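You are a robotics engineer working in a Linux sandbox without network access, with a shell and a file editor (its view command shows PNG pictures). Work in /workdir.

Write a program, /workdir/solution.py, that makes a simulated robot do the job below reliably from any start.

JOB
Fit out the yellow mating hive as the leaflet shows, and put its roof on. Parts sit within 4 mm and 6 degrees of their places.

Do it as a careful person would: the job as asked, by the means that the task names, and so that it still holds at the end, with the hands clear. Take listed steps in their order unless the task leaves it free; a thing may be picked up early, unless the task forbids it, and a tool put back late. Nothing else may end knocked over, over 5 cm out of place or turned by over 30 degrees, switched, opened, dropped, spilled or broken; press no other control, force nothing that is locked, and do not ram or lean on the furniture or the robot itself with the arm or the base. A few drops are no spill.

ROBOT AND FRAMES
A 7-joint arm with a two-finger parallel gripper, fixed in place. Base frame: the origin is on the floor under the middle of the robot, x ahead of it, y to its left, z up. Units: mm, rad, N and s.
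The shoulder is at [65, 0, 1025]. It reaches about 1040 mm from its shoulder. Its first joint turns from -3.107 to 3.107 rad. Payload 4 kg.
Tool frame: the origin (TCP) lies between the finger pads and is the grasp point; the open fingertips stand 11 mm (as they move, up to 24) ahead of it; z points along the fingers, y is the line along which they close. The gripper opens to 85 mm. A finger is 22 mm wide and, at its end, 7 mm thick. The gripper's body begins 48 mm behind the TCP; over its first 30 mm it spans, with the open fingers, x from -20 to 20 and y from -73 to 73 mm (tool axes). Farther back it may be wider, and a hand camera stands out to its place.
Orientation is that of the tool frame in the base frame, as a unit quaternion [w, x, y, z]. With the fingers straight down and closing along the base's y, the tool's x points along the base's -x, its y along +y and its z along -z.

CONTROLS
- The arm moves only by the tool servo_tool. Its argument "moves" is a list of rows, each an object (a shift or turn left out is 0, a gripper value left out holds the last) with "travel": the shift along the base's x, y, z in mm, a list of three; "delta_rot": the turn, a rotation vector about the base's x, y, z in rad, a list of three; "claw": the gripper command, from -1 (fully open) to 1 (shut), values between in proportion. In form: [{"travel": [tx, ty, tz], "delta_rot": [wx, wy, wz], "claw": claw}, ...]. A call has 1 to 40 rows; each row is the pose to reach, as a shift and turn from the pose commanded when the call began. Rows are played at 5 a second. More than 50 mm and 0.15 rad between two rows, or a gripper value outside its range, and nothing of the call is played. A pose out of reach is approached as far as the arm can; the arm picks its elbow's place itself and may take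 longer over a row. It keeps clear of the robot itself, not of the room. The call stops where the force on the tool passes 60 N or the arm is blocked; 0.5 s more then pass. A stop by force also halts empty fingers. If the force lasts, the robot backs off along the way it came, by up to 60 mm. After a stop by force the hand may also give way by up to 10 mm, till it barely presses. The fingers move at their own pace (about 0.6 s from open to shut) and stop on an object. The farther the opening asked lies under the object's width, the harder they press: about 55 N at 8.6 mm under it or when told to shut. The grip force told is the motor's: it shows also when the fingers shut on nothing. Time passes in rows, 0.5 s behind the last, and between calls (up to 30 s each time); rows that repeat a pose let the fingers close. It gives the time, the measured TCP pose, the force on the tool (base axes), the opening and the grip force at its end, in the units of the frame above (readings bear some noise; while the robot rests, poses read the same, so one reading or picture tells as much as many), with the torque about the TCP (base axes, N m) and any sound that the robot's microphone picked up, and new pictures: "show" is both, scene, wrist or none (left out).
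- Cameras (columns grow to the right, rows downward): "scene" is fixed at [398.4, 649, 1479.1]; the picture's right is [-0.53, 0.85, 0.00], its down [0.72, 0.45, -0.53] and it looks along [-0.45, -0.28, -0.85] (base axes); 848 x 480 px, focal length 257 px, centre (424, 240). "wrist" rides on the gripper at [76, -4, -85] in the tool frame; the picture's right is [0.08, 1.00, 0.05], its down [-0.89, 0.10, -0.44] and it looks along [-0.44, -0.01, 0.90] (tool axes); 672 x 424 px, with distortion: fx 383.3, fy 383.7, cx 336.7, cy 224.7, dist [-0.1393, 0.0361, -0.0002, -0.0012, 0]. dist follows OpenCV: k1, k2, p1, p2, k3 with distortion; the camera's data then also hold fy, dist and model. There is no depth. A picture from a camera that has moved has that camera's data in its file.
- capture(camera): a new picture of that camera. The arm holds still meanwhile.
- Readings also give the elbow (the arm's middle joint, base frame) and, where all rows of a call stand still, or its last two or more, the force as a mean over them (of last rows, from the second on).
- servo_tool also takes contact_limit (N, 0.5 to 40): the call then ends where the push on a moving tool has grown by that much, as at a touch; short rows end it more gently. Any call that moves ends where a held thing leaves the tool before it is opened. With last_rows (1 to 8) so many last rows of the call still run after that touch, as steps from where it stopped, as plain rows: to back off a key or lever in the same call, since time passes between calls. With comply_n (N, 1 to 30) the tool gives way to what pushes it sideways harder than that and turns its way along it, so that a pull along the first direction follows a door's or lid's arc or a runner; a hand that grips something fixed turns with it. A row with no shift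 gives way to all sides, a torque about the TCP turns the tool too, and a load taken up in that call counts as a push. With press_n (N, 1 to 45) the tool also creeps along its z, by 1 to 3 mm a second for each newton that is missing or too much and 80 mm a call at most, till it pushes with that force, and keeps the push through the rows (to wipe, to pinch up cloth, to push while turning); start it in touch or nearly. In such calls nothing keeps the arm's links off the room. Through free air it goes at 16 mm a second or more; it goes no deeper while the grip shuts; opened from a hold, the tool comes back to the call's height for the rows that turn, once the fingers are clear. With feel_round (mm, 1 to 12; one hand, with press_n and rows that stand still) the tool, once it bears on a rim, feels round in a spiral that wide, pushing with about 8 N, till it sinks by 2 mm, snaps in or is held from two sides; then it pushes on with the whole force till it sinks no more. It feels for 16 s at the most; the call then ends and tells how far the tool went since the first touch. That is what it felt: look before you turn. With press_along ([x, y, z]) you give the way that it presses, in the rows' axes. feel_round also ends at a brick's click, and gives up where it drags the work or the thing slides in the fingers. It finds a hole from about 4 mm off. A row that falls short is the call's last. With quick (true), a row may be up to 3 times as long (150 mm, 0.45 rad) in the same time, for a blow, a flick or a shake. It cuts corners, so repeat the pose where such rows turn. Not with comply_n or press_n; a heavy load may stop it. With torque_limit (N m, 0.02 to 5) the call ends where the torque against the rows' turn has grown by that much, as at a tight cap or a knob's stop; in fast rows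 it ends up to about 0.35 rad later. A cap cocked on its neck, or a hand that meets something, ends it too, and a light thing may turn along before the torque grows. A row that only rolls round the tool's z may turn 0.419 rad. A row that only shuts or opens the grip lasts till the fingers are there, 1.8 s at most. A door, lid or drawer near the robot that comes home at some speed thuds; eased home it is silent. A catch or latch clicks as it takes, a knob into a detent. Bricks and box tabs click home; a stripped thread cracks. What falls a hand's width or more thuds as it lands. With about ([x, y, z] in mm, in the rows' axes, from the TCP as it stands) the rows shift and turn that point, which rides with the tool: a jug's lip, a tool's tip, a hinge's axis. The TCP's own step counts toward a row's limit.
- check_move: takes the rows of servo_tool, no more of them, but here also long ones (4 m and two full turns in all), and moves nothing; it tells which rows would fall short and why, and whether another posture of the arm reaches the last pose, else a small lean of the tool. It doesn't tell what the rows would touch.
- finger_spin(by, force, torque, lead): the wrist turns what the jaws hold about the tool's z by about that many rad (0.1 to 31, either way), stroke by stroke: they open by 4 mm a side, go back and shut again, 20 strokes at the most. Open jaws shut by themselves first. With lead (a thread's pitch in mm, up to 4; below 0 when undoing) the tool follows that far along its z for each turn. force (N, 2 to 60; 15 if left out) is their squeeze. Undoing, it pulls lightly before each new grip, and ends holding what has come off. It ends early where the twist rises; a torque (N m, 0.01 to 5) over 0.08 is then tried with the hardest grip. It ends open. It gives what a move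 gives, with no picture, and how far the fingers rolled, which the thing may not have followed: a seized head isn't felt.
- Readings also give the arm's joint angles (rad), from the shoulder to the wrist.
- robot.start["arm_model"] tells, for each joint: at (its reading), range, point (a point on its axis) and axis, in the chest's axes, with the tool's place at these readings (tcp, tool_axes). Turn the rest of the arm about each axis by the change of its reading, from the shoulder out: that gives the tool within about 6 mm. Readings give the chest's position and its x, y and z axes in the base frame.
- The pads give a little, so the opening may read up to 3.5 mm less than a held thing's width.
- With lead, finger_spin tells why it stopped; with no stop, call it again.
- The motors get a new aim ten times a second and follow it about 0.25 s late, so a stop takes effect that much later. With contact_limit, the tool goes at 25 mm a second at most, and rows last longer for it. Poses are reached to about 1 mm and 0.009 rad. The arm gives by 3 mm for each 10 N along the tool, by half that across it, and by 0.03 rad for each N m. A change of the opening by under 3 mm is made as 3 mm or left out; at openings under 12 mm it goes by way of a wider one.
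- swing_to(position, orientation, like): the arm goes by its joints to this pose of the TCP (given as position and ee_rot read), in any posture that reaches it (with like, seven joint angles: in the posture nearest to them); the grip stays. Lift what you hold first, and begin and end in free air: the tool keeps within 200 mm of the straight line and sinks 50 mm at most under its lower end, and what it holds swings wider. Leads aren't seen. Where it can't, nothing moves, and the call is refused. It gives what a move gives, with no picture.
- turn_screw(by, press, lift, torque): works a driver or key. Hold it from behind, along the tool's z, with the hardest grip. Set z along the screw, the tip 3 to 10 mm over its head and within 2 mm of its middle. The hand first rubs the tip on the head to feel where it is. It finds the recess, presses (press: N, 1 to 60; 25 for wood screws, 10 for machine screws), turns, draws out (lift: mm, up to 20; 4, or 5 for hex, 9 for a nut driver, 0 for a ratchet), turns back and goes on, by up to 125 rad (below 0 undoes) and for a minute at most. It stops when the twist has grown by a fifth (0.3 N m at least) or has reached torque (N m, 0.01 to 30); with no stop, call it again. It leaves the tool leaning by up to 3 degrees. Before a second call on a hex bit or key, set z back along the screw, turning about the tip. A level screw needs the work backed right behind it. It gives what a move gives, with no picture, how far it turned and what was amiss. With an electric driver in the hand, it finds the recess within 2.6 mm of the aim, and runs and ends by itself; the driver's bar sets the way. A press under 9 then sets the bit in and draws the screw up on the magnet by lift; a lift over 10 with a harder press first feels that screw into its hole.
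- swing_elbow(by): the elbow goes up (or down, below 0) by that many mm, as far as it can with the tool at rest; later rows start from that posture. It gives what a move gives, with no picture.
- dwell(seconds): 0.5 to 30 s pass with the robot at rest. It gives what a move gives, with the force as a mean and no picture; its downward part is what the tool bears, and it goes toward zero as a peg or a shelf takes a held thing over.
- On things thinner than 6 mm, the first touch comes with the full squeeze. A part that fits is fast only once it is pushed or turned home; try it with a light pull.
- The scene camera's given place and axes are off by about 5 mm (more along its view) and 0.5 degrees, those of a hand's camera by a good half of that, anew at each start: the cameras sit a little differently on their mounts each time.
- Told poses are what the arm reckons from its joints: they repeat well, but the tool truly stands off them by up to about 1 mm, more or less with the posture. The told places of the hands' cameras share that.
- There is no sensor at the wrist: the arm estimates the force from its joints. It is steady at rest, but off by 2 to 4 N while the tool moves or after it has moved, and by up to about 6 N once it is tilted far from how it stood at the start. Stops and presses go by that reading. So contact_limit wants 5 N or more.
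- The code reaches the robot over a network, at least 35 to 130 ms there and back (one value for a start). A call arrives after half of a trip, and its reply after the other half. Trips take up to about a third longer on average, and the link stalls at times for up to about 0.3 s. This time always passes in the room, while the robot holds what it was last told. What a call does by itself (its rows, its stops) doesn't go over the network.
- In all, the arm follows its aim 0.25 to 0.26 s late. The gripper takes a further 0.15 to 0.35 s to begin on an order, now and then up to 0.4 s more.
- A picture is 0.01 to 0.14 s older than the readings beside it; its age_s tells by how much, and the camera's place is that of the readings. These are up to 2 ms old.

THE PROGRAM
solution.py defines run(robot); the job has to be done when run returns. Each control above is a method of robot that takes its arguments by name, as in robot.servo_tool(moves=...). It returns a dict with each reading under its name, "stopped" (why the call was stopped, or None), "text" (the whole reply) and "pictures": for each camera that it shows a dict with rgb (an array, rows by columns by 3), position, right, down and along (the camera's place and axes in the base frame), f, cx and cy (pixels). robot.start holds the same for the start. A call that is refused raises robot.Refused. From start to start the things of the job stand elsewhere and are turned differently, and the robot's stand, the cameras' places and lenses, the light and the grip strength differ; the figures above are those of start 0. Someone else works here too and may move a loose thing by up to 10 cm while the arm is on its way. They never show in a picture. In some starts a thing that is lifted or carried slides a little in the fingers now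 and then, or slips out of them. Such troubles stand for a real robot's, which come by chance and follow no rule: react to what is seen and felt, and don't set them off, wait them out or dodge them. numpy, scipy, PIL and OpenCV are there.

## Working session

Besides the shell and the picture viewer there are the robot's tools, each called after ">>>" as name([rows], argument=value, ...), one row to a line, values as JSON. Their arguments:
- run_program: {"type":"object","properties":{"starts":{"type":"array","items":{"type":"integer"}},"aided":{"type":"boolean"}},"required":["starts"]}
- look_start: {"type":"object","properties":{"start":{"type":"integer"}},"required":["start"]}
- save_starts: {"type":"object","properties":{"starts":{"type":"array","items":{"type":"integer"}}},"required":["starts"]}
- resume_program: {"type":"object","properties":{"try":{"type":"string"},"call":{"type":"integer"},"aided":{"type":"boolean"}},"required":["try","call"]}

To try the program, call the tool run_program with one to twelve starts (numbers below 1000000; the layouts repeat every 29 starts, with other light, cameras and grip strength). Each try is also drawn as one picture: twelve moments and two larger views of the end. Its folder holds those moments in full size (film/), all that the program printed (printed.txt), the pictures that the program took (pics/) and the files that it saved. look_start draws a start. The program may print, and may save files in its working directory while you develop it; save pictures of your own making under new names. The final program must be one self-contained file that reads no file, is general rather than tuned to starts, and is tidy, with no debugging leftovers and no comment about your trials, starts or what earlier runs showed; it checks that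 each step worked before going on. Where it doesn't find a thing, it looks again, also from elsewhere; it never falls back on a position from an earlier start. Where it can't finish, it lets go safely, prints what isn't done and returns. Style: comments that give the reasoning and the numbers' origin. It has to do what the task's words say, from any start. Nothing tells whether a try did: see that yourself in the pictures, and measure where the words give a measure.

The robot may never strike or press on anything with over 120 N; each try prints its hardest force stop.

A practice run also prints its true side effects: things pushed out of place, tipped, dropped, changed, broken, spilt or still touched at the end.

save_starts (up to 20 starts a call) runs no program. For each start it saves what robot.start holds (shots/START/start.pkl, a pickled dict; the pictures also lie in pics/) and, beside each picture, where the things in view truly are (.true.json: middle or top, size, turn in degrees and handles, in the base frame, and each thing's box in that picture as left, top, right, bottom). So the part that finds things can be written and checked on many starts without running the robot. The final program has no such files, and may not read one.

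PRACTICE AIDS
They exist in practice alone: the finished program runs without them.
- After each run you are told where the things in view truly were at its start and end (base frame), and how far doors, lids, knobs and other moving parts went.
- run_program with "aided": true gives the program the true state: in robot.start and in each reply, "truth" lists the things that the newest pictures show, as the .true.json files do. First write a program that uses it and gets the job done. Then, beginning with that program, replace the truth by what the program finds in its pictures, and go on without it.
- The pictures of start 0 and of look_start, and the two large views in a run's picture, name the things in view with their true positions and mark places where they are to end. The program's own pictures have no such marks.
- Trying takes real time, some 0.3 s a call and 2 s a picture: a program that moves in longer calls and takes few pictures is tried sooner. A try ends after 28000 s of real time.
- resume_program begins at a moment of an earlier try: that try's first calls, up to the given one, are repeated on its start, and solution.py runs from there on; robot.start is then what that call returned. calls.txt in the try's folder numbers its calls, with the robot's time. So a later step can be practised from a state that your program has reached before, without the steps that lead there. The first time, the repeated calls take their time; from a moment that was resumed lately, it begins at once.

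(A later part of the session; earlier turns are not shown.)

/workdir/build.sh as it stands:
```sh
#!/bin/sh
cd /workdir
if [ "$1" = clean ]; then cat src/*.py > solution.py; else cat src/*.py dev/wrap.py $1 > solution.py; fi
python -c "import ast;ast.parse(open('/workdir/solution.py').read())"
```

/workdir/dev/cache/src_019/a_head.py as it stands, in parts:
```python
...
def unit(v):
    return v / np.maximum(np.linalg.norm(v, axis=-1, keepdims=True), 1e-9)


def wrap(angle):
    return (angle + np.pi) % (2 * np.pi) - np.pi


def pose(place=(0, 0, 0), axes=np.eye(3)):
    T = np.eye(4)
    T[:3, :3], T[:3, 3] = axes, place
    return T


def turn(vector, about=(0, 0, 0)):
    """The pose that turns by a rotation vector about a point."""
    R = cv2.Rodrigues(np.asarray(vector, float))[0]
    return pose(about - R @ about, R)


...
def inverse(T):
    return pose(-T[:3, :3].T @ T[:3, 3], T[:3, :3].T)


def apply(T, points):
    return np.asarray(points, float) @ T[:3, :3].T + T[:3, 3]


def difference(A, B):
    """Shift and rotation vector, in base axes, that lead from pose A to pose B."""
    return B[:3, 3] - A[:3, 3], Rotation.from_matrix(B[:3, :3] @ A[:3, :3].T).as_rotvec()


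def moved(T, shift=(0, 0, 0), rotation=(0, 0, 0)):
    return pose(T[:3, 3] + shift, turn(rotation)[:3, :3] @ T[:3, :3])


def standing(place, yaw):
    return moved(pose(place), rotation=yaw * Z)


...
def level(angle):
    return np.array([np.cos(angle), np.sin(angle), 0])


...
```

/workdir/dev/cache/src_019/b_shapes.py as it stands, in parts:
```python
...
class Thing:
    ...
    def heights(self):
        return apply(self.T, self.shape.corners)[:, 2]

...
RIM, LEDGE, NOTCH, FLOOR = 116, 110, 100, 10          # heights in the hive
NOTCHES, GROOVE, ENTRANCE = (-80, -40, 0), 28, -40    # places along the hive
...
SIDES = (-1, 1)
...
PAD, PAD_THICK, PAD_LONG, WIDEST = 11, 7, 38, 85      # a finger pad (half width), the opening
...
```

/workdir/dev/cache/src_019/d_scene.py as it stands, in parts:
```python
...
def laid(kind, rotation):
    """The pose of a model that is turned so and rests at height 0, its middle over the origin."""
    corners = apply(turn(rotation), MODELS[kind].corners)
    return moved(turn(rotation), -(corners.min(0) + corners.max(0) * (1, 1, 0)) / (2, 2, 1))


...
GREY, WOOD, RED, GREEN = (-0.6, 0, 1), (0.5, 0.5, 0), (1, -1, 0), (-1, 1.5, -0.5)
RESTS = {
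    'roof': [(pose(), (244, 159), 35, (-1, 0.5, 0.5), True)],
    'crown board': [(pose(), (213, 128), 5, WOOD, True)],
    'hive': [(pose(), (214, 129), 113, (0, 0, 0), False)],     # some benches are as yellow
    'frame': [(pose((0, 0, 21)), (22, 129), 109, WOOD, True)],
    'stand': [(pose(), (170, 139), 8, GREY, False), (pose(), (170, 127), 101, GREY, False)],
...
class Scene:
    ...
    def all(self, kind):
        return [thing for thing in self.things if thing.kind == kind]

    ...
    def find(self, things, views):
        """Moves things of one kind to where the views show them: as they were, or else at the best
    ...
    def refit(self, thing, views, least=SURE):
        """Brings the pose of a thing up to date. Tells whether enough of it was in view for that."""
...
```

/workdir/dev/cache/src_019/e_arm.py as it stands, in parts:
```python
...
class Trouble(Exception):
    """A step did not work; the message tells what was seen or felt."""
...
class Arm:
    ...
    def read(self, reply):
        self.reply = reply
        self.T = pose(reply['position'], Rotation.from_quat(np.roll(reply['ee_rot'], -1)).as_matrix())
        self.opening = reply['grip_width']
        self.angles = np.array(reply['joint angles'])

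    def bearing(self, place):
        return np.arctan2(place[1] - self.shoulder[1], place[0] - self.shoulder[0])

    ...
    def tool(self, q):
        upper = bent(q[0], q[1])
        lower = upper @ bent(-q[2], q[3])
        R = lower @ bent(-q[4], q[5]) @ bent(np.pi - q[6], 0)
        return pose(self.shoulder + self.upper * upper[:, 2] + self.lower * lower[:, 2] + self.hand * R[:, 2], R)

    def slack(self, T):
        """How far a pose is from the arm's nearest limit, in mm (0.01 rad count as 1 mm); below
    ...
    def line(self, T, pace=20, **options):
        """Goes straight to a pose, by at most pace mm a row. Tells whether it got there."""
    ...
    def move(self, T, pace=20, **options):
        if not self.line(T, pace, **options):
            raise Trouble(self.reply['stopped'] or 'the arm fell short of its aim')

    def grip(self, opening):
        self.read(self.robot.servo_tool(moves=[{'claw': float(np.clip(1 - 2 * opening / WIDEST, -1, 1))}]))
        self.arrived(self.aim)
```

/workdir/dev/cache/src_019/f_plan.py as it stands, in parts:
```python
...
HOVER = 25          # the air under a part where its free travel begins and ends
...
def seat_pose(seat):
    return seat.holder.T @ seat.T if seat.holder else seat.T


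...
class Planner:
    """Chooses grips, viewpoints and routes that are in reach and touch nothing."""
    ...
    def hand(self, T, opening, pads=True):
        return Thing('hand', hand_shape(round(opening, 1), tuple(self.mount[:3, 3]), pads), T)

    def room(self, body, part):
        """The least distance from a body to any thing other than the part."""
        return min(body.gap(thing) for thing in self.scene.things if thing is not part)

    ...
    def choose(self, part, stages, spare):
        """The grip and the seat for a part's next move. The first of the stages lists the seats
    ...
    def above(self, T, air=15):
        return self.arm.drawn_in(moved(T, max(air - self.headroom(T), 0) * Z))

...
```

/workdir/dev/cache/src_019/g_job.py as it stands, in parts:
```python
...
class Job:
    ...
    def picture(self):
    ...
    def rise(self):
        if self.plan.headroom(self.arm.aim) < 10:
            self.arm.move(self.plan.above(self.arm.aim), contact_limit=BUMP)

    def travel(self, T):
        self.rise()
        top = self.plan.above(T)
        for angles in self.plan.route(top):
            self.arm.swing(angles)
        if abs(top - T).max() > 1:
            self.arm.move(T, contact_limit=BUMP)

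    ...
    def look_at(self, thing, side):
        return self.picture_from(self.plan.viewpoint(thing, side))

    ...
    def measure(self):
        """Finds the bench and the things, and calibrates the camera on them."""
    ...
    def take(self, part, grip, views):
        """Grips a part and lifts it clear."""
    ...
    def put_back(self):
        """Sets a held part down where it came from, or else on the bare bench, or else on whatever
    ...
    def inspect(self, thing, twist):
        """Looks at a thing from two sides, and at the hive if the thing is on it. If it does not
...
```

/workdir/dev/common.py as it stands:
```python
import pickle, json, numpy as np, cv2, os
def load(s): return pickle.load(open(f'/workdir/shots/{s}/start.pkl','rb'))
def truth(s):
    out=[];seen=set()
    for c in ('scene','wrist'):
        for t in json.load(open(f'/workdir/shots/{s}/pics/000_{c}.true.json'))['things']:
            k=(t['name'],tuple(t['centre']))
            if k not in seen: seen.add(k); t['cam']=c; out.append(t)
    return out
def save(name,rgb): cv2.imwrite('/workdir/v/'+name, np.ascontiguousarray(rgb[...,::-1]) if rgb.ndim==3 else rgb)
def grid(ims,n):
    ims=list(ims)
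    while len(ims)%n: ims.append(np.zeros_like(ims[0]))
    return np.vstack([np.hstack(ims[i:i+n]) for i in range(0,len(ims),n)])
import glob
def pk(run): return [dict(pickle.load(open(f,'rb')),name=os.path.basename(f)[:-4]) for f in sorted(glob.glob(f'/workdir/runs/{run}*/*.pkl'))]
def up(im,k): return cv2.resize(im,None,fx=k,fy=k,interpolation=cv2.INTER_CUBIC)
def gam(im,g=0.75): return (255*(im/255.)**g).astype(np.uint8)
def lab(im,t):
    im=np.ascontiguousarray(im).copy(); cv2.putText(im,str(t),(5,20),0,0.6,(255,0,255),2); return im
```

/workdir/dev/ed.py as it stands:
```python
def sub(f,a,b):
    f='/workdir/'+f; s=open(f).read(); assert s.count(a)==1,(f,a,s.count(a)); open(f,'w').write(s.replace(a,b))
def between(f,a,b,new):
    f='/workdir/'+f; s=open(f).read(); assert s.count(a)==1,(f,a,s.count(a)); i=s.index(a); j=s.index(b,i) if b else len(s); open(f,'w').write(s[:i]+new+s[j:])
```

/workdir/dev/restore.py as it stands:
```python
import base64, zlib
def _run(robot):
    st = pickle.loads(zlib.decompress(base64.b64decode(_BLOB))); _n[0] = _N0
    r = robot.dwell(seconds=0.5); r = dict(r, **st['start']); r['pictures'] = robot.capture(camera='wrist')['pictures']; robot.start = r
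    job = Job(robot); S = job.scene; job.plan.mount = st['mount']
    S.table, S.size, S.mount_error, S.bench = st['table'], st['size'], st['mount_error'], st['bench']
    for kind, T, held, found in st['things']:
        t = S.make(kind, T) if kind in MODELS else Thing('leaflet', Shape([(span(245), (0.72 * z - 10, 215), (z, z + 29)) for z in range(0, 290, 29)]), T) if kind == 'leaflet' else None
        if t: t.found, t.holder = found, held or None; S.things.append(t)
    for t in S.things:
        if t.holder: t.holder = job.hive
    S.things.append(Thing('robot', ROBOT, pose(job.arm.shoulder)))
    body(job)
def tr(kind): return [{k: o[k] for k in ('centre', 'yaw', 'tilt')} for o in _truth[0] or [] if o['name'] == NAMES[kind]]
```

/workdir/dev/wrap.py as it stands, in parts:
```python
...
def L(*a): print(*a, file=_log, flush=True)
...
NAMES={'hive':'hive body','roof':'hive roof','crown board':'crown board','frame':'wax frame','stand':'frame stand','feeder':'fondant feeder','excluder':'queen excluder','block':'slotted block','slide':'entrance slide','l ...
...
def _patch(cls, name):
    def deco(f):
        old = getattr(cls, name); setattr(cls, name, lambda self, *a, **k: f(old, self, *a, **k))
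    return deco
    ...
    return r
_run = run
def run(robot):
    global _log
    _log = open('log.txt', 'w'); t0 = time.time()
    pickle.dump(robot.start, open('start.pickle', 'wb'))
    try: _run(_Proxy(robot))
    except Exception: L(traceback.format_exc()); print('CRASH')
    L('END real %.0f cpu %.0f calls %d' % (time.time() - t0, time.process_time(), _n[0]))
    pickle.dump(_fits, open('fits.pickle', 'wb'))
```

View /workdir/v/a.png

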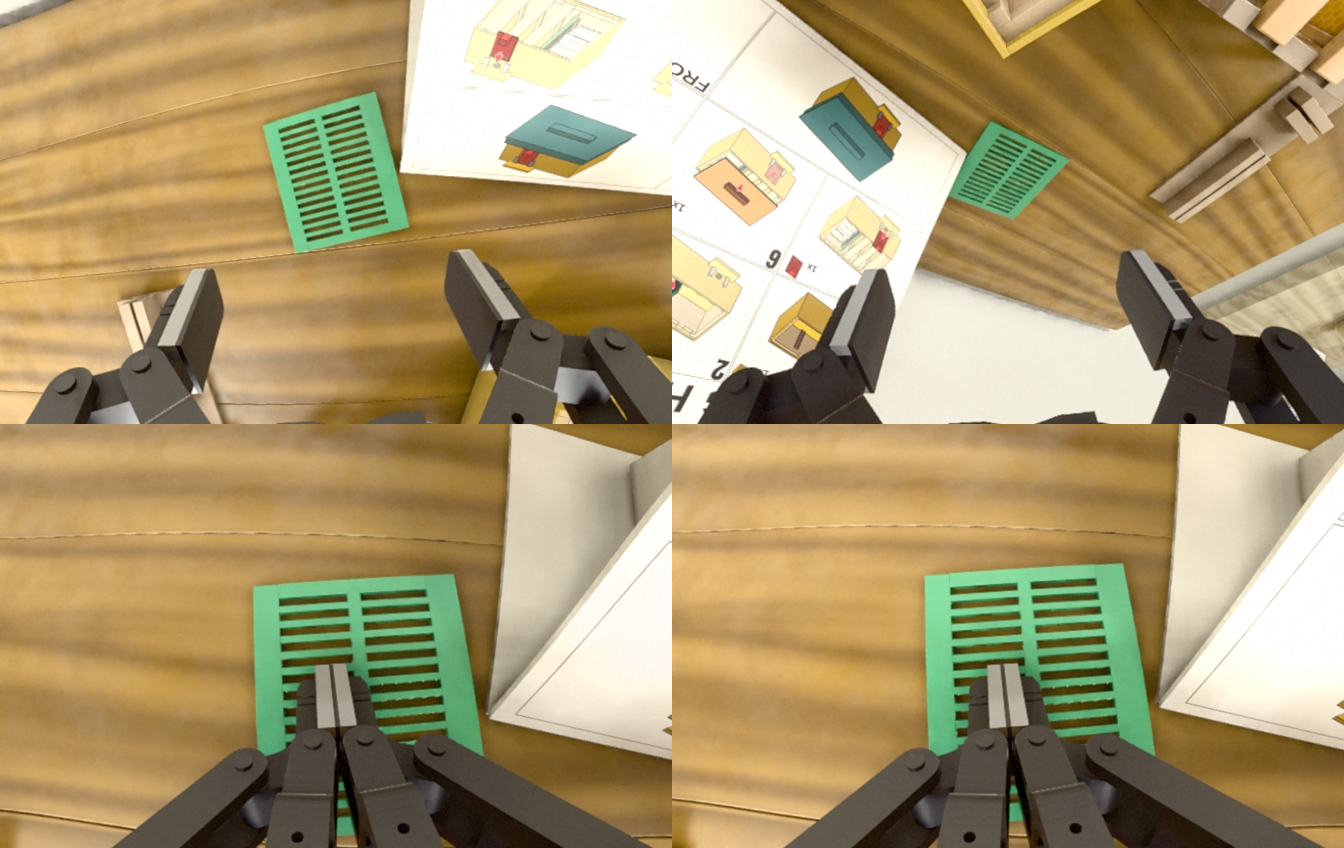

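```bash
cd /workdir && export OMP_NUM_THREADS=1 && grep -n -A3 "PUT_BACK" runs/019_start68/log.txt | head -5 | cut -c1-100; cat > dev/x0.py <<'P'
def setup(job, at):
    S, arm, plan = job.scene, job.arm, job.plan; e = S.all('excluder')[0]
    RESTS['excluder'].append((laid('excluder', np.pi / 2 * Y), (97, 112), 3, GREEN, True))
    e.T = standing((*at, S.table), 0) @ RESTS['excluder'][1][0]; e.found = False
    V = [job.look_at(e, s) for s in (Z, Z - Y, Z - X)]
    S.find([e], V); S.refit(e, V); L(e.T, tr('excluder'))
    def flat(place, axis, lean):
        ahead = turn(lean * axis)[:3, :3] @ -Z
        out = []
        for s in SIDES:
            R = np.column_stack([np.cross(s * axis, ahead), s * axis, ahead])
            low = R[:, 0] * (-11 if R[2, 0] > 0.01 else 11 if R[2, 0] < -0.01 else 0)
            out.append(pose(place - 24 * ahead - low, R))
        return out
    best = lambda Ts: max(Ts, key=lambda T: min(arm.slack(T), plan.room(plan.hand(T, 30), e), plan.hand(T, 30, False).heights.min() - S.table))
    return S, arm, plan, e, flat, best
P
cat dev/x0.py > dev/x1.py; cat >> dev/x1.py <<'P'
def body(job):
    S, arm, plan, e, flat, best = setup(job, (291, 734)); k = S.size
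    Ts = []
    for c in apply(e.T, e.shape.corners):
        loc = apply(inverse(e.T), c) - e.shape.middle; inward = -unit(e.T[:3, :3] @ (np.sign(loc) * (0, 1, 1)) * (1, 1, 0))
        p = c + 0 * inward; p[2] = S.table; Ts += flat(p, np.cross(Z, inward), 0)
    T = best(Ts); L('slack', arm.slack(T), plan.room(plan.hand(T, 30), e)); arm.grip(30); job.travel(moved(T, 20 * Z))
    arm.line(moved(T, -5 * Z), 1, contact_limit=6); L('touch h %.2f' % (arm.T[2, 3] - T[2, 3])); arm.move(moved(arm.T, 1.2 * Z)); job.picture(); L(tr('excluder'))
    arm.grip(18); job.picture(); L(tr('excluder')); arm.grip(0); job.picture(); L(tr('excluder'))
    arm.line(moved(arm.aim, 30 * Z), 3); job.picture(); L(tr('excluder'))
P
cd dev && python mkres.py 19_68 41 x1.py
```

```text
68:PUT_BACK cpu 32
69-   #40 t100 grip [ 245.  674.  968.] e [-7.6  1.6  0.3] [  3.2  10.2   9.7] F [-0.3, 0.5, 0.0] w 
70-   #41 t101 grip [ 245.  674.  967.] e [ 0.   0.3 -1. ] [ 0.  0.  0.] F [-0.7, 0.7, 0.4] w 85.2
71-   #42 t104 swing [  120.   644.  1080.] e [-0.6 -0.8  0.5] [ 2.5 -4.4  0.2] F [-0.1, -0.2, -0.8]
--
state at 33
```

>>> resume_program(try="019_start68", call=41, aided=true)

```text
start 68: the program ran to its end; ended at 146 s after 24 calls; force stops 0; side effects: none; picture: runs/021_start68/film.png
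truly, at the start (base frame, mm): hive body middle [439.0, 344.0, 792.0], turned -58.0 degrees; wax frame middle [175.0, 434.0, 800.0], turned 119.0 degrees; wax frame middle [200.0, 388.0, 800.0], turned 119.0 degrees; wax frame middle [226.0, 341.0, 800.0], turned 119.0 degrees; queen excluder middle [162.0, 724.0, 788.0], turned -29.0 degrees; entrance slide middle [99.0, 575.0, 741.0], turned -12.0 degrees; fondant feeder middle [517.0, -176.0, 780.0], turned -106.0 degrees; crown board middle [475.0, 37.0, 745.0], turned -60.0 degrees; hive roof middle [711.0, 135.0, 761.0], turned 117.0 degrees; frame stand middle [200.0, 388.0, 786.0], turned -61.0 degrees; slotted block middle [158.0, 688.0, 749.0], turned -31.0 degrees
truly, at the end (base frame, mm): hive body middle [439.0, 344.0, 792.0], turned -58.0 degrees; wax frame middle [175.0, 434.0, 800.0], turned 119.0 degrees; wax frame middle [200.0, 388.0, 800.0], turned 119.0 degrees; queen excluder middle [290.0, 746.0, 740.0], turned 149.0 degrees; entrance slide middle [99.0, 575.0, 741.0], turned -12.0 degrees; fondant feeder middle [517.0, -176.0, 780.0], turned -106.0 degrees; crown board middle [475.0, 37.0, 745.0], turned -60.0 degrees; hive roof middle [711.0, 135.0, 761.0], turned 117.0 degrees; slotted block middle [158.0, 688.0, 749.0], turned -31.0 degrees; frame stand middle [200.0, 388.0, 786.0], turned -61.0 degrees; mating hive leaflet middle [650.0, 568.0, 879.0], turned -59.0 degrees
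```

```bash
cd /workdir && cut -c1-220 runs/021_start68/log.txt | grep -v "swing \["; cat > dev/pics.py <<'P'
# pics.py run [slice] [cols] [scale]
from common import *
import sys
r=sys.argv[1]; d=glob.glob(f'/workdir/runs/{r.split("_")[0].zfill(3)}_start{r.split("_")[1]}')[0]
F=sorted(glob.glob(d+'/pics/*_wrist.png'),key=lambda p:int(os.path.basename(p).split('_')[0]))
F=eval('F[%s]'%sys.argv[2]) if len(sys.argv)>2 else F; n=int(sys.argv[3]) if len(sys.argv)>3 else 2; k=float(sys.argv[4]) if len(sys.argv)>4 else 2/n
save('a.png',grid([lab(cv2.resize(gam(cv2.imread(f)[...,::-1]),None,fx=k,fy=k,interpolation=cv2.INTER_AREA),os.path.basename(f)[:3]) for f in F],n))
P
cd dev; python pics.py 21_68 -4: 2 0.7
```

```text
  find excluder True 0.77 [ 290.6  734.4  741.1] moved 3
  fit0 excluder r.setup [45, 48, 51] 0.79(121) 0.76(105) 0.74(104) [-0.2 -0.0 -0.0 | -0.0 -0.2 0.0] ERR -0.4,0.4,1.2/-2.7 tilt 93
[[ -0.   -0.6  -0.8 326.3]
 [  0.   -0.8   0.6 704.1]
 [ -1.    0.    0.1 738.7]
 [  0.    0.    0.    1. ]] [{'centre': [291.0, 734.0, 740.0], 'yaw': 143.0, 'tilt': 93}]
slack 23.636340303666543 54.01957897303011
   #52 t123 grip [ 114.  695.  921.] e [ 0.  -0.2  0.6] [-0.6  0.4 -4.2] F [-1.2, 2.2, -0.1] w 29.6
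   #56 t134 line [ 292.  662.  780.] e [ 0.1 -0.5 -0. ] [-1.5  1.4  1.5] F [0.8, 0.2, 1.7] w 29.6
   #57 t140 line [ 291.  663.  760.] e [-0.2  0.1  4.2] [-1.5  1.4  1.5] F [-0.8, 0.3, 2.9] w 29.6 stopped in row 26: TOUCH
touch h -0.84
   #58 t141 line [ 291.  663.  760.] e [ 0.  -0.3 -0.4] [-0.  0.  0.] F [-0.4, 0.8, 2.1] w 29.6
[{'centre': [291.0, 734.0, 740.0], 'yaw': 143.0, 'tilt': 93}]
   #60 t142 grip [ 291.  663.  760.] e [ 0.  -0.3 -0.3] [-0.  0.  0.] F [-0.4, 0.8, 2.0] w 17.6
[{'centre': [289.0, 738.0, 740.0], 'yaw': 149.0, 'tilt': 93}]
   #62 t143 grip [ 291.  663.  760.] e [ 0.  -0.3 -0.3] [-0.  0.  0.] F [-0.3, 0.9, 2.0] w 0.0
[{'centre': [290.0, 746.0, 740.0], 'yaw': 149.0, 'tilt': 93}]
   #64 t146 line [ 291.  663.  790.] e [-0.1  0.2 -0.3] [-0.  0.  0.] F [1.0, 0.5, 0.5] w 0.0
[{'centre': [290.0, 746.0, 740.0], 'yaw': 149.0, 'tilt': 93}]
END real 29 cpu 4 calls 65
```

View /workdir/v/a.png

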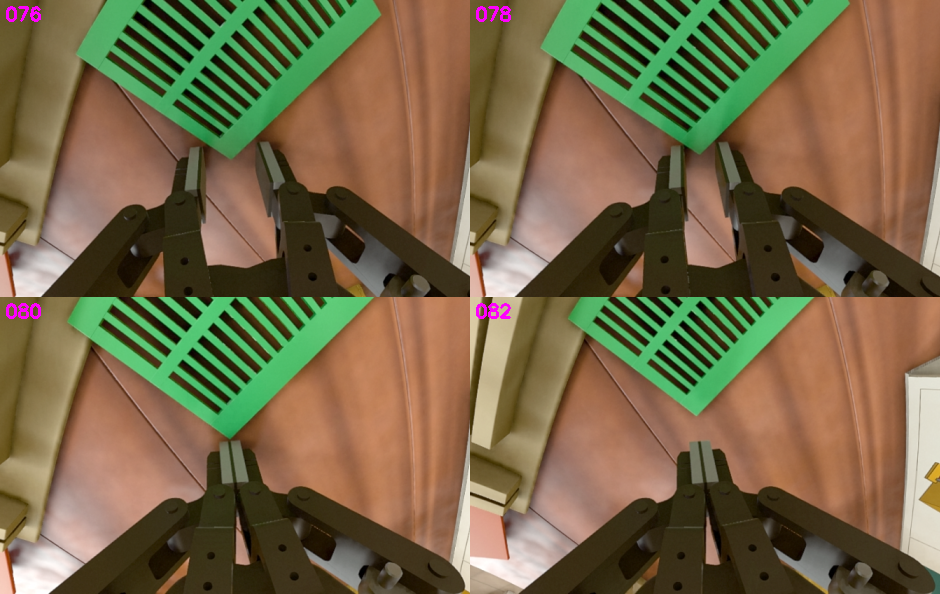

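```bash
cd /workdir && export OMP_NUM_THREADS=1 && python - <<'P'
import sys; sys.path.insert(0,'dev')
from ed import *
sub('dev/wrap.py',"_run = run\n",'''_states = []; _DROPS = {}; _rng = np.random.default_rng(0); _seeks = []
def _state():
    j = _job[0]; S = j.scene
    return dict(n=_n[0], start={k: j.robot.start[k] for k in ('arm_model', 'chest position', 'chest axes')}, mount=j.plan.mount, table=S.table, size=S.size, mount_error=S.mount_error,
                things=[(t.kind, t.T, bool(t.holder), t.found) for t in S.things], bench=S.bench)
def _views(V): return [(v.n, v.meta, v.T, [(h.shape.lo, h.shape.hi, h.T) for h in v.hand]) for v in V]
@_patch(Job, 'picture')
def _(old, s):
    r = old(s)
    if s.scene.bench: _states.append(_state())
    return r
@_patch(Arm, 'swing')
def _(old, s, angles):
    held = _job[0].plan.held; todo = _DROPS.get(held.kind) if held else None
    if todo and todo[0] is not None:
        Ts = [s.tool(q) for q in np.linspace(s.angles, angles, 400)]; way = np.cumsum([0] + [np.linalg.norm(difference(a, b)[0]) for a, b in zip(Ts, Ts[1:])])
        t = np.cumsum([0] + [max(np.linalg.norm(difference(a, b)[0]) / 30, np.linalg.norm(difference(a, b)[1]) / 0.13) for a, b in zip(Ts, Ts[1:])])
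        idx = np.searchsorted(t, np.arange(1, t[-1])).tolist()[:36] + [399] * (t[-1] < 36) * 3; dist = min(todo.pop(0), way[idx[-3]]); k = int(np.searchsorted(way[idx], dist)); idx = idx[:k + 2]
        rows = [dict(travel=difference(s.aim, Ts[i])[0].tolist(), delta_rot=difference(s.aim, Ts[i])[1].tolist(), **({'claw': 1 - 2 * min(s.opening + 14, 85) / 85} if j >= k - 1 else {})) for j, i in enumerate(idx)]
        s.read(s.robot.servo_tool(moves=rows)); s.aim = Ts[idx[-1]] if np.linalg.norm(difference(s.T, Ts[idx[-1]])[0]) < 4 else s.T; L('DROPPED', held.kind, 'after %.0f' % dist)
        raise Trouble('the part has slipped out of the fingers')
    return old(s, angles)
@_patch(Job, 'withdraw')
def _(old, s, *a):
    todo = _DROPS.get(s.plan.held.kind) if s.plan.held else None
    if todo and todo[0] is None: todo.pop(0)
    return old(s, *a)
_run = run
''')
sub('dev/wrap.py',"    pickle.dump(_fits, open('fits.pickle', 'wb'))","    for n, o in (('fits', _fits), ('states', _states), ('seeks', _seeks)): pickle.dump(o, open(n + '.pickle', 'wb'))")
sub('dev/wrap.py',"    global _log\n","    global _log, _rng\n    _rng = np.random.default_rng(int(abs(sum(robot.start['position'])) * 1000))\n")
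P
cat > dev/x2.py <<'P'
def _run(robot):
    job = Job(robot); job.measure(); S, plan, arm = job.scene, job.plan, job.arm; hive = job.hive
    seats = {'excluder': job.seats(hive, (GROOVE, 0, FLOOR), RIM - FLOOR, 22, (1, 1.5)), 'feeder': job.seats(hive, (68, 0, FLOOR), RIM - FLOOR, 15, (2, 2)),
             'frame': job.seats(hive, (-40, 0, NOTCH - 78), RIM - NOTCH + 78, 8.3, (1, 1), drop=7), 'crown board': job.seats(hive, (0, 0, LEDGE), RIM - LEDGE, 2.3, (1.5, 1.5)),
             'roof': job.seats(hive, (0, 0, 102), RIM - 102, 5, (1.5, 1.5))}
    top = [0]; oc = Planner.ceiling; Planner.ceiling = lambda s, p: max(oc(s, p), top[0]); real = 0
    for kind in ('frame', 'excluder', 'feeder', ('crown board', 'roof')[_rng.integers(2)]):
        try:
            part = S.all(kind)[_rng.integers(len(S.all(kind)))]; V = job.inspect(part, 0); grip, seat = plan.choose(part, [seats[kind]], [])
            job.take(part, grip, V); _DROPS[kind] = [_rng.uniform(0, 1) ** 1.5 * 300]
            job.travel(plan.above(moved(seat_pose(seat) @ grip.T, (seat.depth + HOVER) * Z)))
        except Trouble: pass
        if not plan.held: continue
        job.put_back(); top[0] = S.table + 200; job.rise(); arm.grip(WIDEST); guess = part.T
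        V = []; tr = []
        for a in np.arange(4) * np.pi / 2 + arm.bearing(part.middle) + np.pi / 4:
            with contextlib.suppress(Trouble): V.append(job.look_at(part, 1.5 * Z + level(a))); tr += [o for o in _truth[0] if o['name'] == NAMES[kind]]
        _seeks.append(dict(_state(), kind=kind, index=S.things.index(part), views=_views(V), truth=tr))
        o = max(tr, key=lambda o: min([999] + [np.linalg.norm(t.middle - o['centre']) for t in S.all(kind) if t is not part]), default=None)
        L('LANDED', kind, o and (o['centre'] - part.middle * (1, 1, 0) - S.table * Z, o['tilt']))
        if o: real = max(real, 2 * o['centre'][2] - S.table if o['centre'][2] < S.table + 90 else o['centre'][2] + 70)
        top[0] = real
P
./build.sh dev/x2.py
```

```text
(no output)
```

>>> run_program(starts=[0,1,2,3,4,5,6,7,8,9,10,11], aided=true)

```text
start 0: the program ran to its end; ended at 93 s after 34 calls; force stops 0; side effects: nuc frame is still touched; picture: runs/022_start0/film.png
truly, at the start (base frame, mm): hive body middle [354.0, 497.0, 800.0], turned -60.0 degrees; wax frame middle [109.0, 611.0, 808.0], turned 155.0 degrees; wax frame middle [158.0, 589.0, 808.0], turned 155.0 degrees; wax frame middle [206.0, 567.0, 808.0], turned 155.0 degrees; queen excluder middle [137.0, 821.0, 796.0], turned -35.0 degrees; entrance slide middle [-52.0, 607.0, 747.0], turned 53.0 degrees; fondant feeder middle [688.0, 114.0, 788.0], turned -15.0 degrees; crown board middle [518.0, 184.0, 753.0], turned 140.0 degrees; hive roof middle [609.0, 362.0, 769.0], turned -38.0 degrees; frame stand middle [158.0, 589.0, 794.0], turned -25.0 degrees
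truly, at the end (base frame, mm): hive body middle [354.0, 497.0, 800.0], turned -60.0 degrees; wax frame middle [109.0, 611.0, 808.0], turned 155.0 degrees; wax frame middle [157.0, 589.0, 919.0], turned 155.0 degrees; wax frame middle [206.0, 567.0, 808.0], turned 155.0 degrees; queen excluder middle [137.0, 821.0, 796.0], turned -35.0 degrees; entrance slide middle [-52.0, 607.0, 747.0], turned 53.0 degrees; fondant feeder middle [688.0, 114.0, 788.0], turned -15.0 degrees; crown board middle [518.0, 184.0, 753.0], turned 140.0 degrees; hive roof middle [609.0, 362.0, 769.0], turned -38.0 degrees; frame stand middle [158.0, 589.0, 794.0], turned -25.0 degrees; slotted block middle [113.0, 788.0, 757.0], turned -35.0 degrees
CRASH

start 1: the program ran to its end; ended at 104 s after 36 calls; force stops 0; side effects: nuc frame is still touched; picture: runs/022_start1/film.png
truly, at the start (base frame, mm): hive body middle [510.0, 257.0, 796.0], turned 123.0 degrees; wax frame middle [291.0, 443.0, 804.0], turned 119.0 degrees; wax frame middle [318.0, 395.0, 804.0], turned 119.0 degrees; wax frame middle [345.0, 347.0, 804.0], turned 119.0 degrees; queen excluder middle [365.0, 574.0, 792.0], turned -88.0 degrees; entrance slide middle [183.0, 483.0, 741.0], turned -157.0 degrees; fondant feeder middle [835.0, -249.0, 784.0], turned 155.0 degrees; crown board middle [589.0, -74.0, 747.0], turned -59.0 degrees; hive roof middle [780.0, 34.0, 764.0], turned 20.0 degrees; frame stand middle [318.0, 395.0, 790.0], turned -61.0 degrees; mating hive leaflet middle [753.0, 445.0, 879.0], turned -62.0 degrees
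truly, at the end (base frame, mm): hive body middle [510.0, 257.0, 796.0], turned 123.0 degrees; wax frame middle [291.0, 443.0, 909.0], turned 119.0 degrees; wax frame middle [318.0, 395.0, 804.0], turned 119.0 degrees; wax frame middle [345.0, 347.0, 804.0], turned 119.0 degrees; queen excluder middle [365.0, 574.0, 792.0], turned -88.0 degrees; entrance slide middle [183.0, 483.0, 741.0], turned -157.0 degrees; crown board middle [589.0, -74.0, 747.0], turned -59.0 degrees; hive roof middle [780.0, 34.0, 764.0], turned 20.0 degrees; frame stand middle [318.0, 395.0, 790.0], turned -61.0 degrees; slotted block middle [323.0, 573.0, 752.0], turned -88.0 degrees
CRASH

start 2: the program ran to its end; ended at 97 s after 34 calls; force stops 0; side effects: nuc frame is still touched; picture: runs/022_start2/film.png
truly, at the start (base frame, mm): hive body middle [300.0, 349.0, 798.0], turned 40.0 degrees; wax frame middle [135.0, 539.0, 805.0], turned 126.0 degrees; wax frame middle [166.0, 495.0, 805.0], turned 126.0 degrees; wax frame middle [198.0, 452.0, 805.0], turned 126.0 degrees; queen excluder middle [116.0, 743.0, 794.0], turned -57.0 degrees; entrance slide middle [-37.0, 580.0, 744.0], turned -131.0 degrees; fondant feeder middle [640.0, -11.0, 786.0], turned -145.0 degrees; crown board middle [495.0, 151.0, 750.0], turned -72.0 degrees; hive roof middle [680.0, 297.0, 767.0], turned 139.0 degrees; frame stand middle [166.0, 495.0, 792.0], turned -54.0 degrees
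truly, at the end (base frame, mm): hive body middle [300.0, 349.0, 798.0], turned 40.0 degrees; wax frame middle [135.0, 539.0, 805.0], turned 126.0 degrees; wax frame middle [166.0, 495.0, 805.0], turned 126.0 degrees; wax frame middle [198.0, 452.0, 911.0], turned 126.0 degrees; queen excluder middle [116.0, 743.0, 794.0], turned -57.0 degrees; entrance slide middle [-37.0, 580.0, 744.0], turned -131.0 degrees; fondant feeder middle [640.0, -11.0, 786.0], turned -145.0 degrees; crown board middle [495.0, 151.0, 750.0], turned -72.0 degrees; hive roof middle [680.0, 297.0, 767.0], turned 139.0 degrees; frame stand middle [166.0, 495.0, 792.0], turned -54.0 degrees; mating hive leaflet middle [452.0, 625.0, 872.0], turned -33.0 degrees; slotted block middle [81.0, 722.0, 755.0], turned -57.0 degrees
CRASH

start 3: the program ran to its end; ended at 95 s after 34 calls; force stops 0; side effects: nuc frame is still touched; picture: runs/022_start3/film.png
truly, at the start (base frame, mm): hive body middle [400.0, 400.0, 788.0], turned 38.0 degrees; wax frame middle [142.0, 567.0, 796.0], turned 128.0 degrees; wax frame middle [176.0, 524.0, 796.0], turned 128.0 degrees; wax frame middle [209.0, 482.0, 796.0], turned 128.0 degrees; queen excluder middle [90.0, 645.0, 785.0], turned -53.0 degrees; fondant feeder middle [771.0, -6.0, 777.0], turned 42.0 degrees; crown board middle [502.0, 94.0, 741.0], turned 125.0 degrees; hive roof middle [741.0, 298.0, 758.0], turned 38.0 degrees; frame stand middle [176.0, 524.0, 782.0], turned -52.0 degrees; slotted block middle [57.0, 621.0, 745.0], turned -53.0 degrees; mating hive leaflet middle [535.0, 689.0, 864.0], turned -36.0 degrees
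truly, at the end (base frame, mm): hive body middle [400.0, 400.0, 788.0], turned 38.0 degrees; wax frame middle [142.0, 566.0, 796.0], turned 128.0 degrees; wax frame middle [175.0, 524.0, 901.0], turned 128.0 degrees; wax frame middle [209.0, 482.0, 796.0], turned 128.0 degrees; queen excluder middle [90.0, 645.0, 785.0], turned -53.0 degrees; entrance slide middle [46.0, 721.0, 735.0], turned -43.0 degrees; fondant feeder middle [771.0, -6.0, 777.0], turned 42.0 degrees; crown board middle [502.0, 94.0, 741.0], turned 125.0 degrees; hive roof middle [741.0, 298.0, 758.0], turned 38.0 degrees; frame stand middle [176.0, 524.0, 782.0], turned -52.0 degrees; slotted block middle [57.0, 621.0, 745.0], turned -53.0 degrees; mating hive leaflet middle [535.0, 689.0, 864.0], turned -36.0 degrees
CRASH

start 4: the program ran to its end; ended at 96 s after 34 calls; force stops 0; side effects: nuc frame is still touched; picture: runs/022_start4/film.png
truly, at the start (base frame, mm): hive body middle [592.0, 181.0, 793.0], turned -11.0 degrees; wax frame middle [426.0, 473.0, 801.0], turned 91.0 degrees; wax frame middle [427.0, 421.0, 801.0], turned 91.0 degrees; wax frame middle [428.0, 370.0, 801.0], turned 91.0 degrees; queen excluder middle [497.0, 615.0, 790.0], turned -63.0 degrees; entrance slide middle [614.0, 461.0, 742.0], turned -12.0 degrees; fondant feeder middle [540.0, -251.0, 782.0], turned 9.0 degrees; crown board middle [525.0, -79.0, 748.0], turned -80.0 degrees; hive roof middle [750.0, -119.0, 764.0], turned -57.0 degrees
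truly, at the end (base frame, mm): hive body middle [592.0, 181.0, 793.0], turned -11.0 degrees; wax frame middle [426.0, 473.0, 801.0], turned 91.0 degrees; wax frame middle [428.0, 421.0, 912.0], turned 91.0 degrees; wax frame middle [428.0, 370.0, 801.0], turned 91.0 degrees; queen excluder middle [497.0, 615.0, 790.0], turned -63.0 degrees; entrance slide middle [614.0, 461.0, 742.0], turned -12.0 degrees; fondant feeder middle [540.0, -251.0, 782.0], turned 9.0 degrees; crown board middle [525.0, -79.0, 748.0], turned -80.0 degrees; hive roof middle [750.0, -119.0, 764.0], turned -57.0 degrees; frame stand middle [427.0, 421.0, 788.0], turned -89.0 degrees; slotted block middle [461.0, 598.0, 752.0], turned -63.0 degrees; mating hive leaflet middle [843.0, 315.0, 871.0], turned -72.0 degrees
CRASH

start 5: the program ran to its end; ended at 94 s after 33 calls; force stops 0; side effects: nuc frame is still touched; picture: runs/022_start5/film.png
truly, at the start (base frame, mm): hive body middle [438.0, 539.0, 795.0], turned 24.0 degrees; wax frame middle [100.0, 585.0, 803.0], turned 139.0 degrees; wax frame middle [141.0, 549.0, 803.0], turned 139.0 degrees; wax frame middle [182.0, 513.0, 803.0], turned 139.0 degrees; queen excluder middle [58.0, 722.0, 791.0], turned -48.0 degrees; entrance slide middle [276.0, 607.0, 741.0], turned -98.0 degrees; fondant feeder middle [724.0, 15.0, 783.0], turned 111.0 degrees; crown board middle [496.0, 202.0, 747.0], turned -41.0 degrees; hive roof middle [747.0, 246.0, 764.0], turned -41.0 degrees; frame stand middle [141.0, 549.0, 789.0], turned -41.0 degrees
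truly, at the end (base frame, mm): hive body middle [438.0, 539.0, 795.0], turned 24.0 degrees; wax frame middle [100.0, 585.0, 803.0], turned 139.0 degrees; wax frame middle [141.0, 549.0, 803.0], turned 139.0 degrees; wax frame middle [181.0, 513.0, 908.0], turned 139.0 degrees; queen excluder middle [58.0, 722.0, 791.0], turned -48.0 degrees; entrance slide middle [276.0, 607.0, 741.0], turned -98.0 degrees; fondant feeder middle [724.0, 15.0, 783.0], turned 111.0 degrees; crown board middle [496.0, 202.0, 747.0], turned -41.0 degrees; hive roof middle [747.0, 246.0, 764.0], turned -41.0 degrees; frame stand middle [141.0, 549.0, 789.0], turned -41.0 degrees; slotted block middle [26.0, 695.0, 751.0], turned -48.0 degrees
CRASH

start 6: the program ran to its end; ended at 101 s after 35 calls; force stops 0; side effects: nuc frame is still touched; picture: runs/022_start6/film.png
truly, at the start (base frame, mm): hive body middle [373.0, 601.0, 804.0], turned 118.0 degrees; wax frame middle [154.0, 552.0, 811.0], turned 115.0 degrees; wax frame middle [176.0, 504.0, 811.0], turned 115.0 degrees; wax frame middle [199.0, 456.0, 811.0], turned 115.0 degrees; queen excluder middle [98.0, 813.0, 800.0], turned -42.0 degrees; entrance slide middle [258.0, 754.0, 751.0], turned -122.0 degrees; fondant feeder middle [605.0, 73.0, 792.0], turned 180.0 degrees; crown board middle [445.0, 204.0, 757.0], turned -50.0 degrees; hive roof middle [569.0, 415.0, 773.0], turned -135.0 degrees; frame stand middle [176.0, 504.0, 798.0], turned -65.0 degrees
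truly, at the end (base frame, mm): hive body middle [373.0, 601.0, 804.0], turned 118.0 degrees; wax frame middle [154.0, 552.0, 811.0], turned 115.0 degrees; wax frame middle [176.0, 504.0, 922.0], turned 115.0 degrees; wax frame middle [199.0, 456.0, 811.0], turned 115.0 degrees; queen excluder middle [98.0, 813.0, 800.0], turned -42.0 degrees; entrance slide middle [258.0, 754.0, 751.0], turned -122.0 degrees; fondant feeder middle [605.0, 73.0, 792.0], turned 180.0 degrees; crown board middle [445.0, 204.0, 757.0], turned -50.0 degrees; hive roof middle [569.0, 415.0, 773.0], turned -135.0 degrees; frame stand middle [176.0, 504.0, 798.0], turned -65.0 degrees; slotted block middle [71.0, 784.0, 761.0], turned -42.0 degrees
CRASH

start 7: the program ran to its end; ended at 101 s after 36 calls; force stops 0; side effects: nuc frame is still touched; picture: runs/022_start7/film.png
truly, at the start (base frame, mm): hive body middle [519.0, 289.0, 795.0], turned 162.0 degrees; wax frame middle [295.0, 546.0, 802.0], turned 118.0 degrees; wax frame middle [319.0, 499.0, 802.0], turned 118.0 degrees; wax frame middle [344.0, 452.0, 802.0], turned 118.0 degrees; queen excluder middle [253.0, 630.0, 791.0], turned -54.0 degrees; entrance slide middle [171.0, 667.0, 742.0], turned 101.0 degrees; fondant feeder middle [641.0, -163.0, 783.0], turned -148.0 degrees; crown board middle [499.0, 33.0, 748.0], turned -67.0 degrees; hive roof middle [801.0, 65.0, 764.0], turned -1.0 degrees; frame stand middle [319.0, 499.0, 789.0], turned -62.0 degrees
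truly, at the end (base frame, mm): hive body middle [519.0, 289.0, 795.0], turned 162.0 degrees; wax frame middle [295.0, 546.0, 802.0], turned 118.0 degrees; wax frame middle [319.0, 499.0, 914.0], turned 118.0 degrees; wax frame middle [344.0, 452.0, 802.0], turned 118.0 degrees; queen excluder middle [253.0, 630.0, 791.0], turned -54.0 degrees; entrance slide middle [171.0, 667.0, 742.0], turned 101.0 degrees; fondant feeder middle [641.0, -163.0, 783.0], turned -148.0 degrees; crown board middle [499.0, 33.0, 748.0], turned -67.0 degrees; hive roof middle [801.0, 65.0, 764.0], turned -1.0 degrees; frame stand middle [319.0, 499.0, 789.0], turned -62.0 degrees; slotted block middle [220.0, 607.0, 752.0], turned -54.0 degrees; mating hive leaflet middle [729.0, 501.0, 870.0], turned -58.0 degrees
CRASH

start 8: the program ran to its end; ended at 100 s after 36 calls; force stops 0; side effects: nuc frame is still touched; picture: runs/022_start8/film.png
truly, at the start (base frame, mm): hive body middle [489.0, 439.0, 800.0], turned 151.0 degrees; wax frame middle [254.0, 615.0, 807.0], turned 123.0 degrees; wax frame middle [282.0, 571.0, 807.0], turned 123.0 degrees; wax frame middle [310.0, 528.0, 807.0], turned 123.0 degrees; queen excluder middle [290.0, 742.0, 797.0], turned -64.0 degrees; entrance slide middle [150.0, 774.0, 749.0], turned -142.0 degrees; fondant feeder middle [733.0, -30.0, 789.0], turned -109.0 degrees; crown board middle [526.0, 99.0, 754.0], turned -58.0 degrees; hive roof middle [672.0, 214.0, 770.0], turned -73.0 degrees
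truly, at the end (base frame, mm): hive body middle [489.0, 439.0, 800.0], turned 151.0 degrees; wax frame middle [254.0, 615.0, 807.0], turned 123.0 degrees; wax frame middle [282.0, 571.0, 919.0], turned 123.0 degrees; wax frame middle [310.0, 528.0, 807.0], turned 123.0 degrees; queen excluder middle [290.0, 742.0, 797.0], turned -64.0 degrees; entrance slide middle [150.0, 774.0, 749.0], turned -142.0 degrees; crown board middle [526.0, 99.0, 754.0], turned -58.0 degrees; hive roof middle [672.0, 214.0, 770.0], turned -73.0 degrees; frame stand middle [282.0, 571.0, 794.0], turned -57.0 degrees; slotted block middle [254.0, 726.0, 759.0], turned -64.0 degrees
CRASH

start 9: the program ran to its end; ended at 96 s after 34 calls; force stops 0; side effects: nuc frame is still touched; picture: runs/022_start9/film.png
truly, at the start (base frame, mm): hive body middle [532.0, 378.0, 803.0], turned -130.0 degrees; wax frame middle [288.0, 507.0, 811.0], turned 142.0 degrees; wax frame middle [328.0, 475.0, 811.0], turned 142.0 degrees; wax frame middle [369.0, 443.0, 811.0], turned 142.0 degrees; queen excluder middle [247.0, 669.0, 800.0], turned -48.0 degrees; entrance slide middle [327.0, 780.0, 752.0], turned 108.0 degrees; fondant feeder middle [722.0, -55.0, 792.0], turned -78.0 degrees; crown board middle [587.0, 142.0, 758.0], turned -67.0 degrees; hive roof middle [795.0, 155.0, 774.0], turned -53.0 degrees; frame stand middle [328.0, 475.0, 798.0], turned -38.0 degrees
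truly, at the end (base frame, mm): hive body middle [532.0, 378.0, 803.0], turned -130.0 degrees; wax frame middle [288.0, 507.0, 811.0], turned 142.0 degrees; wax frame middle [329.0, 474.0, 921.0], turned 142.0 degrees; wax frame middle [369.0, 443.0, 811.0], turned 142.0 degrees; queen excluder middle [247.0, 669.0, 800.0], turned -48.0 degrees; fondant feeder middle [722.0, -55.0, 792.0], turned -78.0 degrees; crown board middle [587.0, 142.0, 758.0], turned -67.0 degrees; hive roof middle [795.0, 155.0, 774.0], turned -53.0 degrees; frame stand middle [328.0, 475.0, 798.0], turned -38.0 degrees; slotted block middle [217.0, 644.0, 762.0], turned -48.0 degrees
CRASH

start 10: the program ran to its end; ended at 94 s after 35 calls; force stops 0; side effects: nuc frame is still touched; picture: runs/022_start10/film.png
truly, at the start (base frame, mm): hive body middle [439.0, 344.0, 792.0], turned -58.0 degrees; wax frame middle [175.0, 434.0, 800.0], turned 119.0 degrees; wax frame middle [200.0, 388.0, 800.0], turned 119.0 degrees; wax frame middle [226.0, 341.0, 800.0], turned 119.0 degrees; queen excluder middle [162.0, 724.0, 788.0], turned -29.0 degrees; entrance slide middle [100.0, 575.0, 741.0], turned -11.0 degrees; fondant feeder middle [517.0, -176.0, 780.0], turned -106.0 degrees; crown board middle [475.0, 37.0, 745.0], turned -60.0 degrees; hive roof middle [711.0, 135.0, 761.0], turned 116.0 degrees; frame stand middle [200.0, 388.0, 786.0], turned -61.0 degrees; mating hive leaflet middle [650.0, 568.0, 879.0], turned -59.0 degrees
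truly, at the end (base frame, mm): hive body middle [439.0, 344.0, 792.0], turned -58.0 degrees; wax frame middle [175.0, 434.0, 800.0], turned 119.0 degrees; wax frame middle [200.0, 387.0, 910.0], turned 119.0 degrees; wax frame middle [226.0, 341.0, 800.0], turned 119.0 degrees; queen excluder middle [162.0, 724.0, 788.0], turned -29.0 degrees; entrance slide middle [100.0, 575.0, 741.0], turned -11.0 degrees; fondant feeder middle [517.0, -176.0, 780.0], turned -106.0 degrees; crown board middle [475.0, 37.0, 745.0], turned -60.0 degrees; hive roof middle [711.0, 135.0, 761.0], turned 116.0 degrees; frame stand middle [200.0, 388.0, 786.0], turned -61.0 degrees; slotted block middle [159.0, 688.0, 749.0], turned -31.0 degrees
CRASH

start 11: the program ran to its end; ended at 95 s after 34 calls; force stops 0; side effects: nuc frame is still touched; picture: runs/022_start11/film.png
truly, at the start (base frame, mm): hive body middle [418.0, 238.0, 793.0], turned -58.0 degrees; wax frame middle [336.0, 535.0, 801.0], turned 149.0 degrees; wax frame middle [380.0, 508.0, 801.0], turned 149.0 degrees; wax frame middle [424.0, 481.0, 801.0], turned 149.0 degrees; queen excluder middle [255.0, 618.0, 790.0], turned -35.0 degrees; entrance slide middle [195.0, 707.0, 742.0], turned 164.0 degrees; fondant feeder middle [767.0, -41.0, 782.0], turned 108.0 degrees; crown board middle [636.0, 76.0, 748.0], turned -33.0 degrees; hive roof middle [598.0, 386.0, 764.0], turned -50.0 degrees; frame stand middle [380.0, 508.0, 788.0], turned -31.0 degrees
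truly, at the end (base frame, mm): hive body middle [418.0, 238.0, 793.0], turned -58.0 degrees; wax frame middle [336.0, 535.0, 801.0], turned 149.0 degrees; wax frame middle [380.0, 508.0, 801.0], turned 149.0 degrees; wax frame middle [424.0, 481.0, 911.0], turned 149.0 degrees; queen excluder middle [255.0, 618.0, 790.0], turned -35.0 degrees; entrance slide middle [195.0, 707.0, 742.0], turned 164.0 degrees; fondant feeder middle [767.0, -41.0, 782.0], turned 108.0 degrees; crown board middle [636.0, 76.0, 748.0], turned -33.0 degrees; hive roof middle [598.0, 386.0, 764.0], turned -50.0 degrees; frame stand middle [380.0, 508.0, 788.0], turned -31.0 degrees; slotted block middle [231.0, 586.0, 752.0], turned -35.0 degrees; mating hive leaflet middle [741.0, 533.0, 879.0], turned -52.0 degrees
CRASH
```

```bash
cd /workdir && tail -9 runs/022_start0/log.txt | cut -c1-200
```

```text
  File "solution.py", line 1487, in <lambda>
    old = getattr(cls, name); setattr(cls, name, lambda self, *a, **k: f(old, self, *a, **k))
                                                                       ~^^^^^^^^^^^^^^^^^^^^
  File "solution.py", line 1556, in _
    idx = np.searchsorted(t, np.arange(1, t[-1])).tolist()[:36] + [399] * (t[-1] < 36) * 3; dist = min(todo.pop(0), way[idx[-3]]); k = int(np.searchsorted(way[idx], dist)); idx = idx[:k + 2]
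                                                                  ~~~~~~^~~~~~~~~~~~~~
TypeError: can't multiply sequence by non-int of type 'numpy.bool'

END real 148 cpu 33 calls 34
```

```bash
cd /workdir && sed -i 's/\[399\] \* (t\[-1\] < 36) \* 3/[399] * (3 if t[-1] < 36 else 0)/; s/\[0\]) \/ 30, np/[0]) \/ 25, np/' dev/wrap.py && ./build.sh dev/x2.py
```

```text
(no output)
```

>>> run_program(starts=[0], aided=true)

```text
start 0: the program ran to its end; ended at 274 s after 132 calls; force stops 0; side effects: none; picture: runs/023_start0/film.png
truly, at the start (base frame, mm): hive body middle [354.0, 497.0, 800.0], turned -60.0 degrees; wax frame middle [109.0, 611.0, 808.0], turned 155.0 degrees; wax frame middle [158.0, 589.0, 808.0], turned 155.0 degrees; wax frame middle [206.0, 567.0, 808.0], turned 155.0 degrees; queen excluder middle [137.0, 821.0, 796.0], turned -35.0 degrees; entrance slide middle [-52.0, 607.0, 747.0], turned 53.0 degrees; fondant feeder middle [688.0, 114.0, 788.0], turned -15.0 degrees; crown board middle [518.0, 184.0, 753.0], turned 140.0 degrees; hive roof middle [609.0, 362.0, 769.0], turned -38.0 degrees; frame stand middle [158.0, 589.0, 794.0], turned -25.0 degrees
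truly, at the end (base frame, mm): hive body middle [354.0, 498.0, 800.0], turned -59.0 degrees; wax frame middle [109.0, 611.0, 808.0], turned 155.0 degrees; wax frame middle [253.0, 577.0, 792.0], turned 146.0 degrees; wax frame middle [204.0, 568.0, 808.0], turned 155.0 degrees; queen excluder middle [211.0, 714.0, 750.0], turned -113.0 degrees; entrance slide middle [-52.0, 607.0, 747.0], turned 53.0 degrees; fondant feeder middle [563.0, 329.0, 822.0], turned 32.0 degrees; crown board middle [484.0, 323.0, 800.0], turned 117.0 degrees; hive roof middle [609.0, 363.0, 769.0], turned -38.0 degrees
```

```bash
cd /workdir && grep -h "DROPPED\|LANDED\|TROUBLE\|END\|Error" runs/023_start0/log.txt | cut -c1-200
```

```text
DROPPED frame after 87
TROUBLE the part has slipped out of the fingers
LANDED frame (array([-28.6,  14.3,  47.6]), 7)
DROPPED excluder after 27
TROUBLE the part has slipped out of the fingers
LANDED excluder (array([  2.8, -73.3,   5.6]), 87)
DROPPED feeder after 272
TROUBLE the part has slipped out of the fingers
LANDED feeder (array([ 27.5, -36.2,  77.6]), 0)
DROPPED crown board after 80
TROUBLE the part has slipped out of the fingers
LANDED crown board (array([-16.6,  38.1,  55.6]), 57)
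END real 207 cpu 35 calls 132
```

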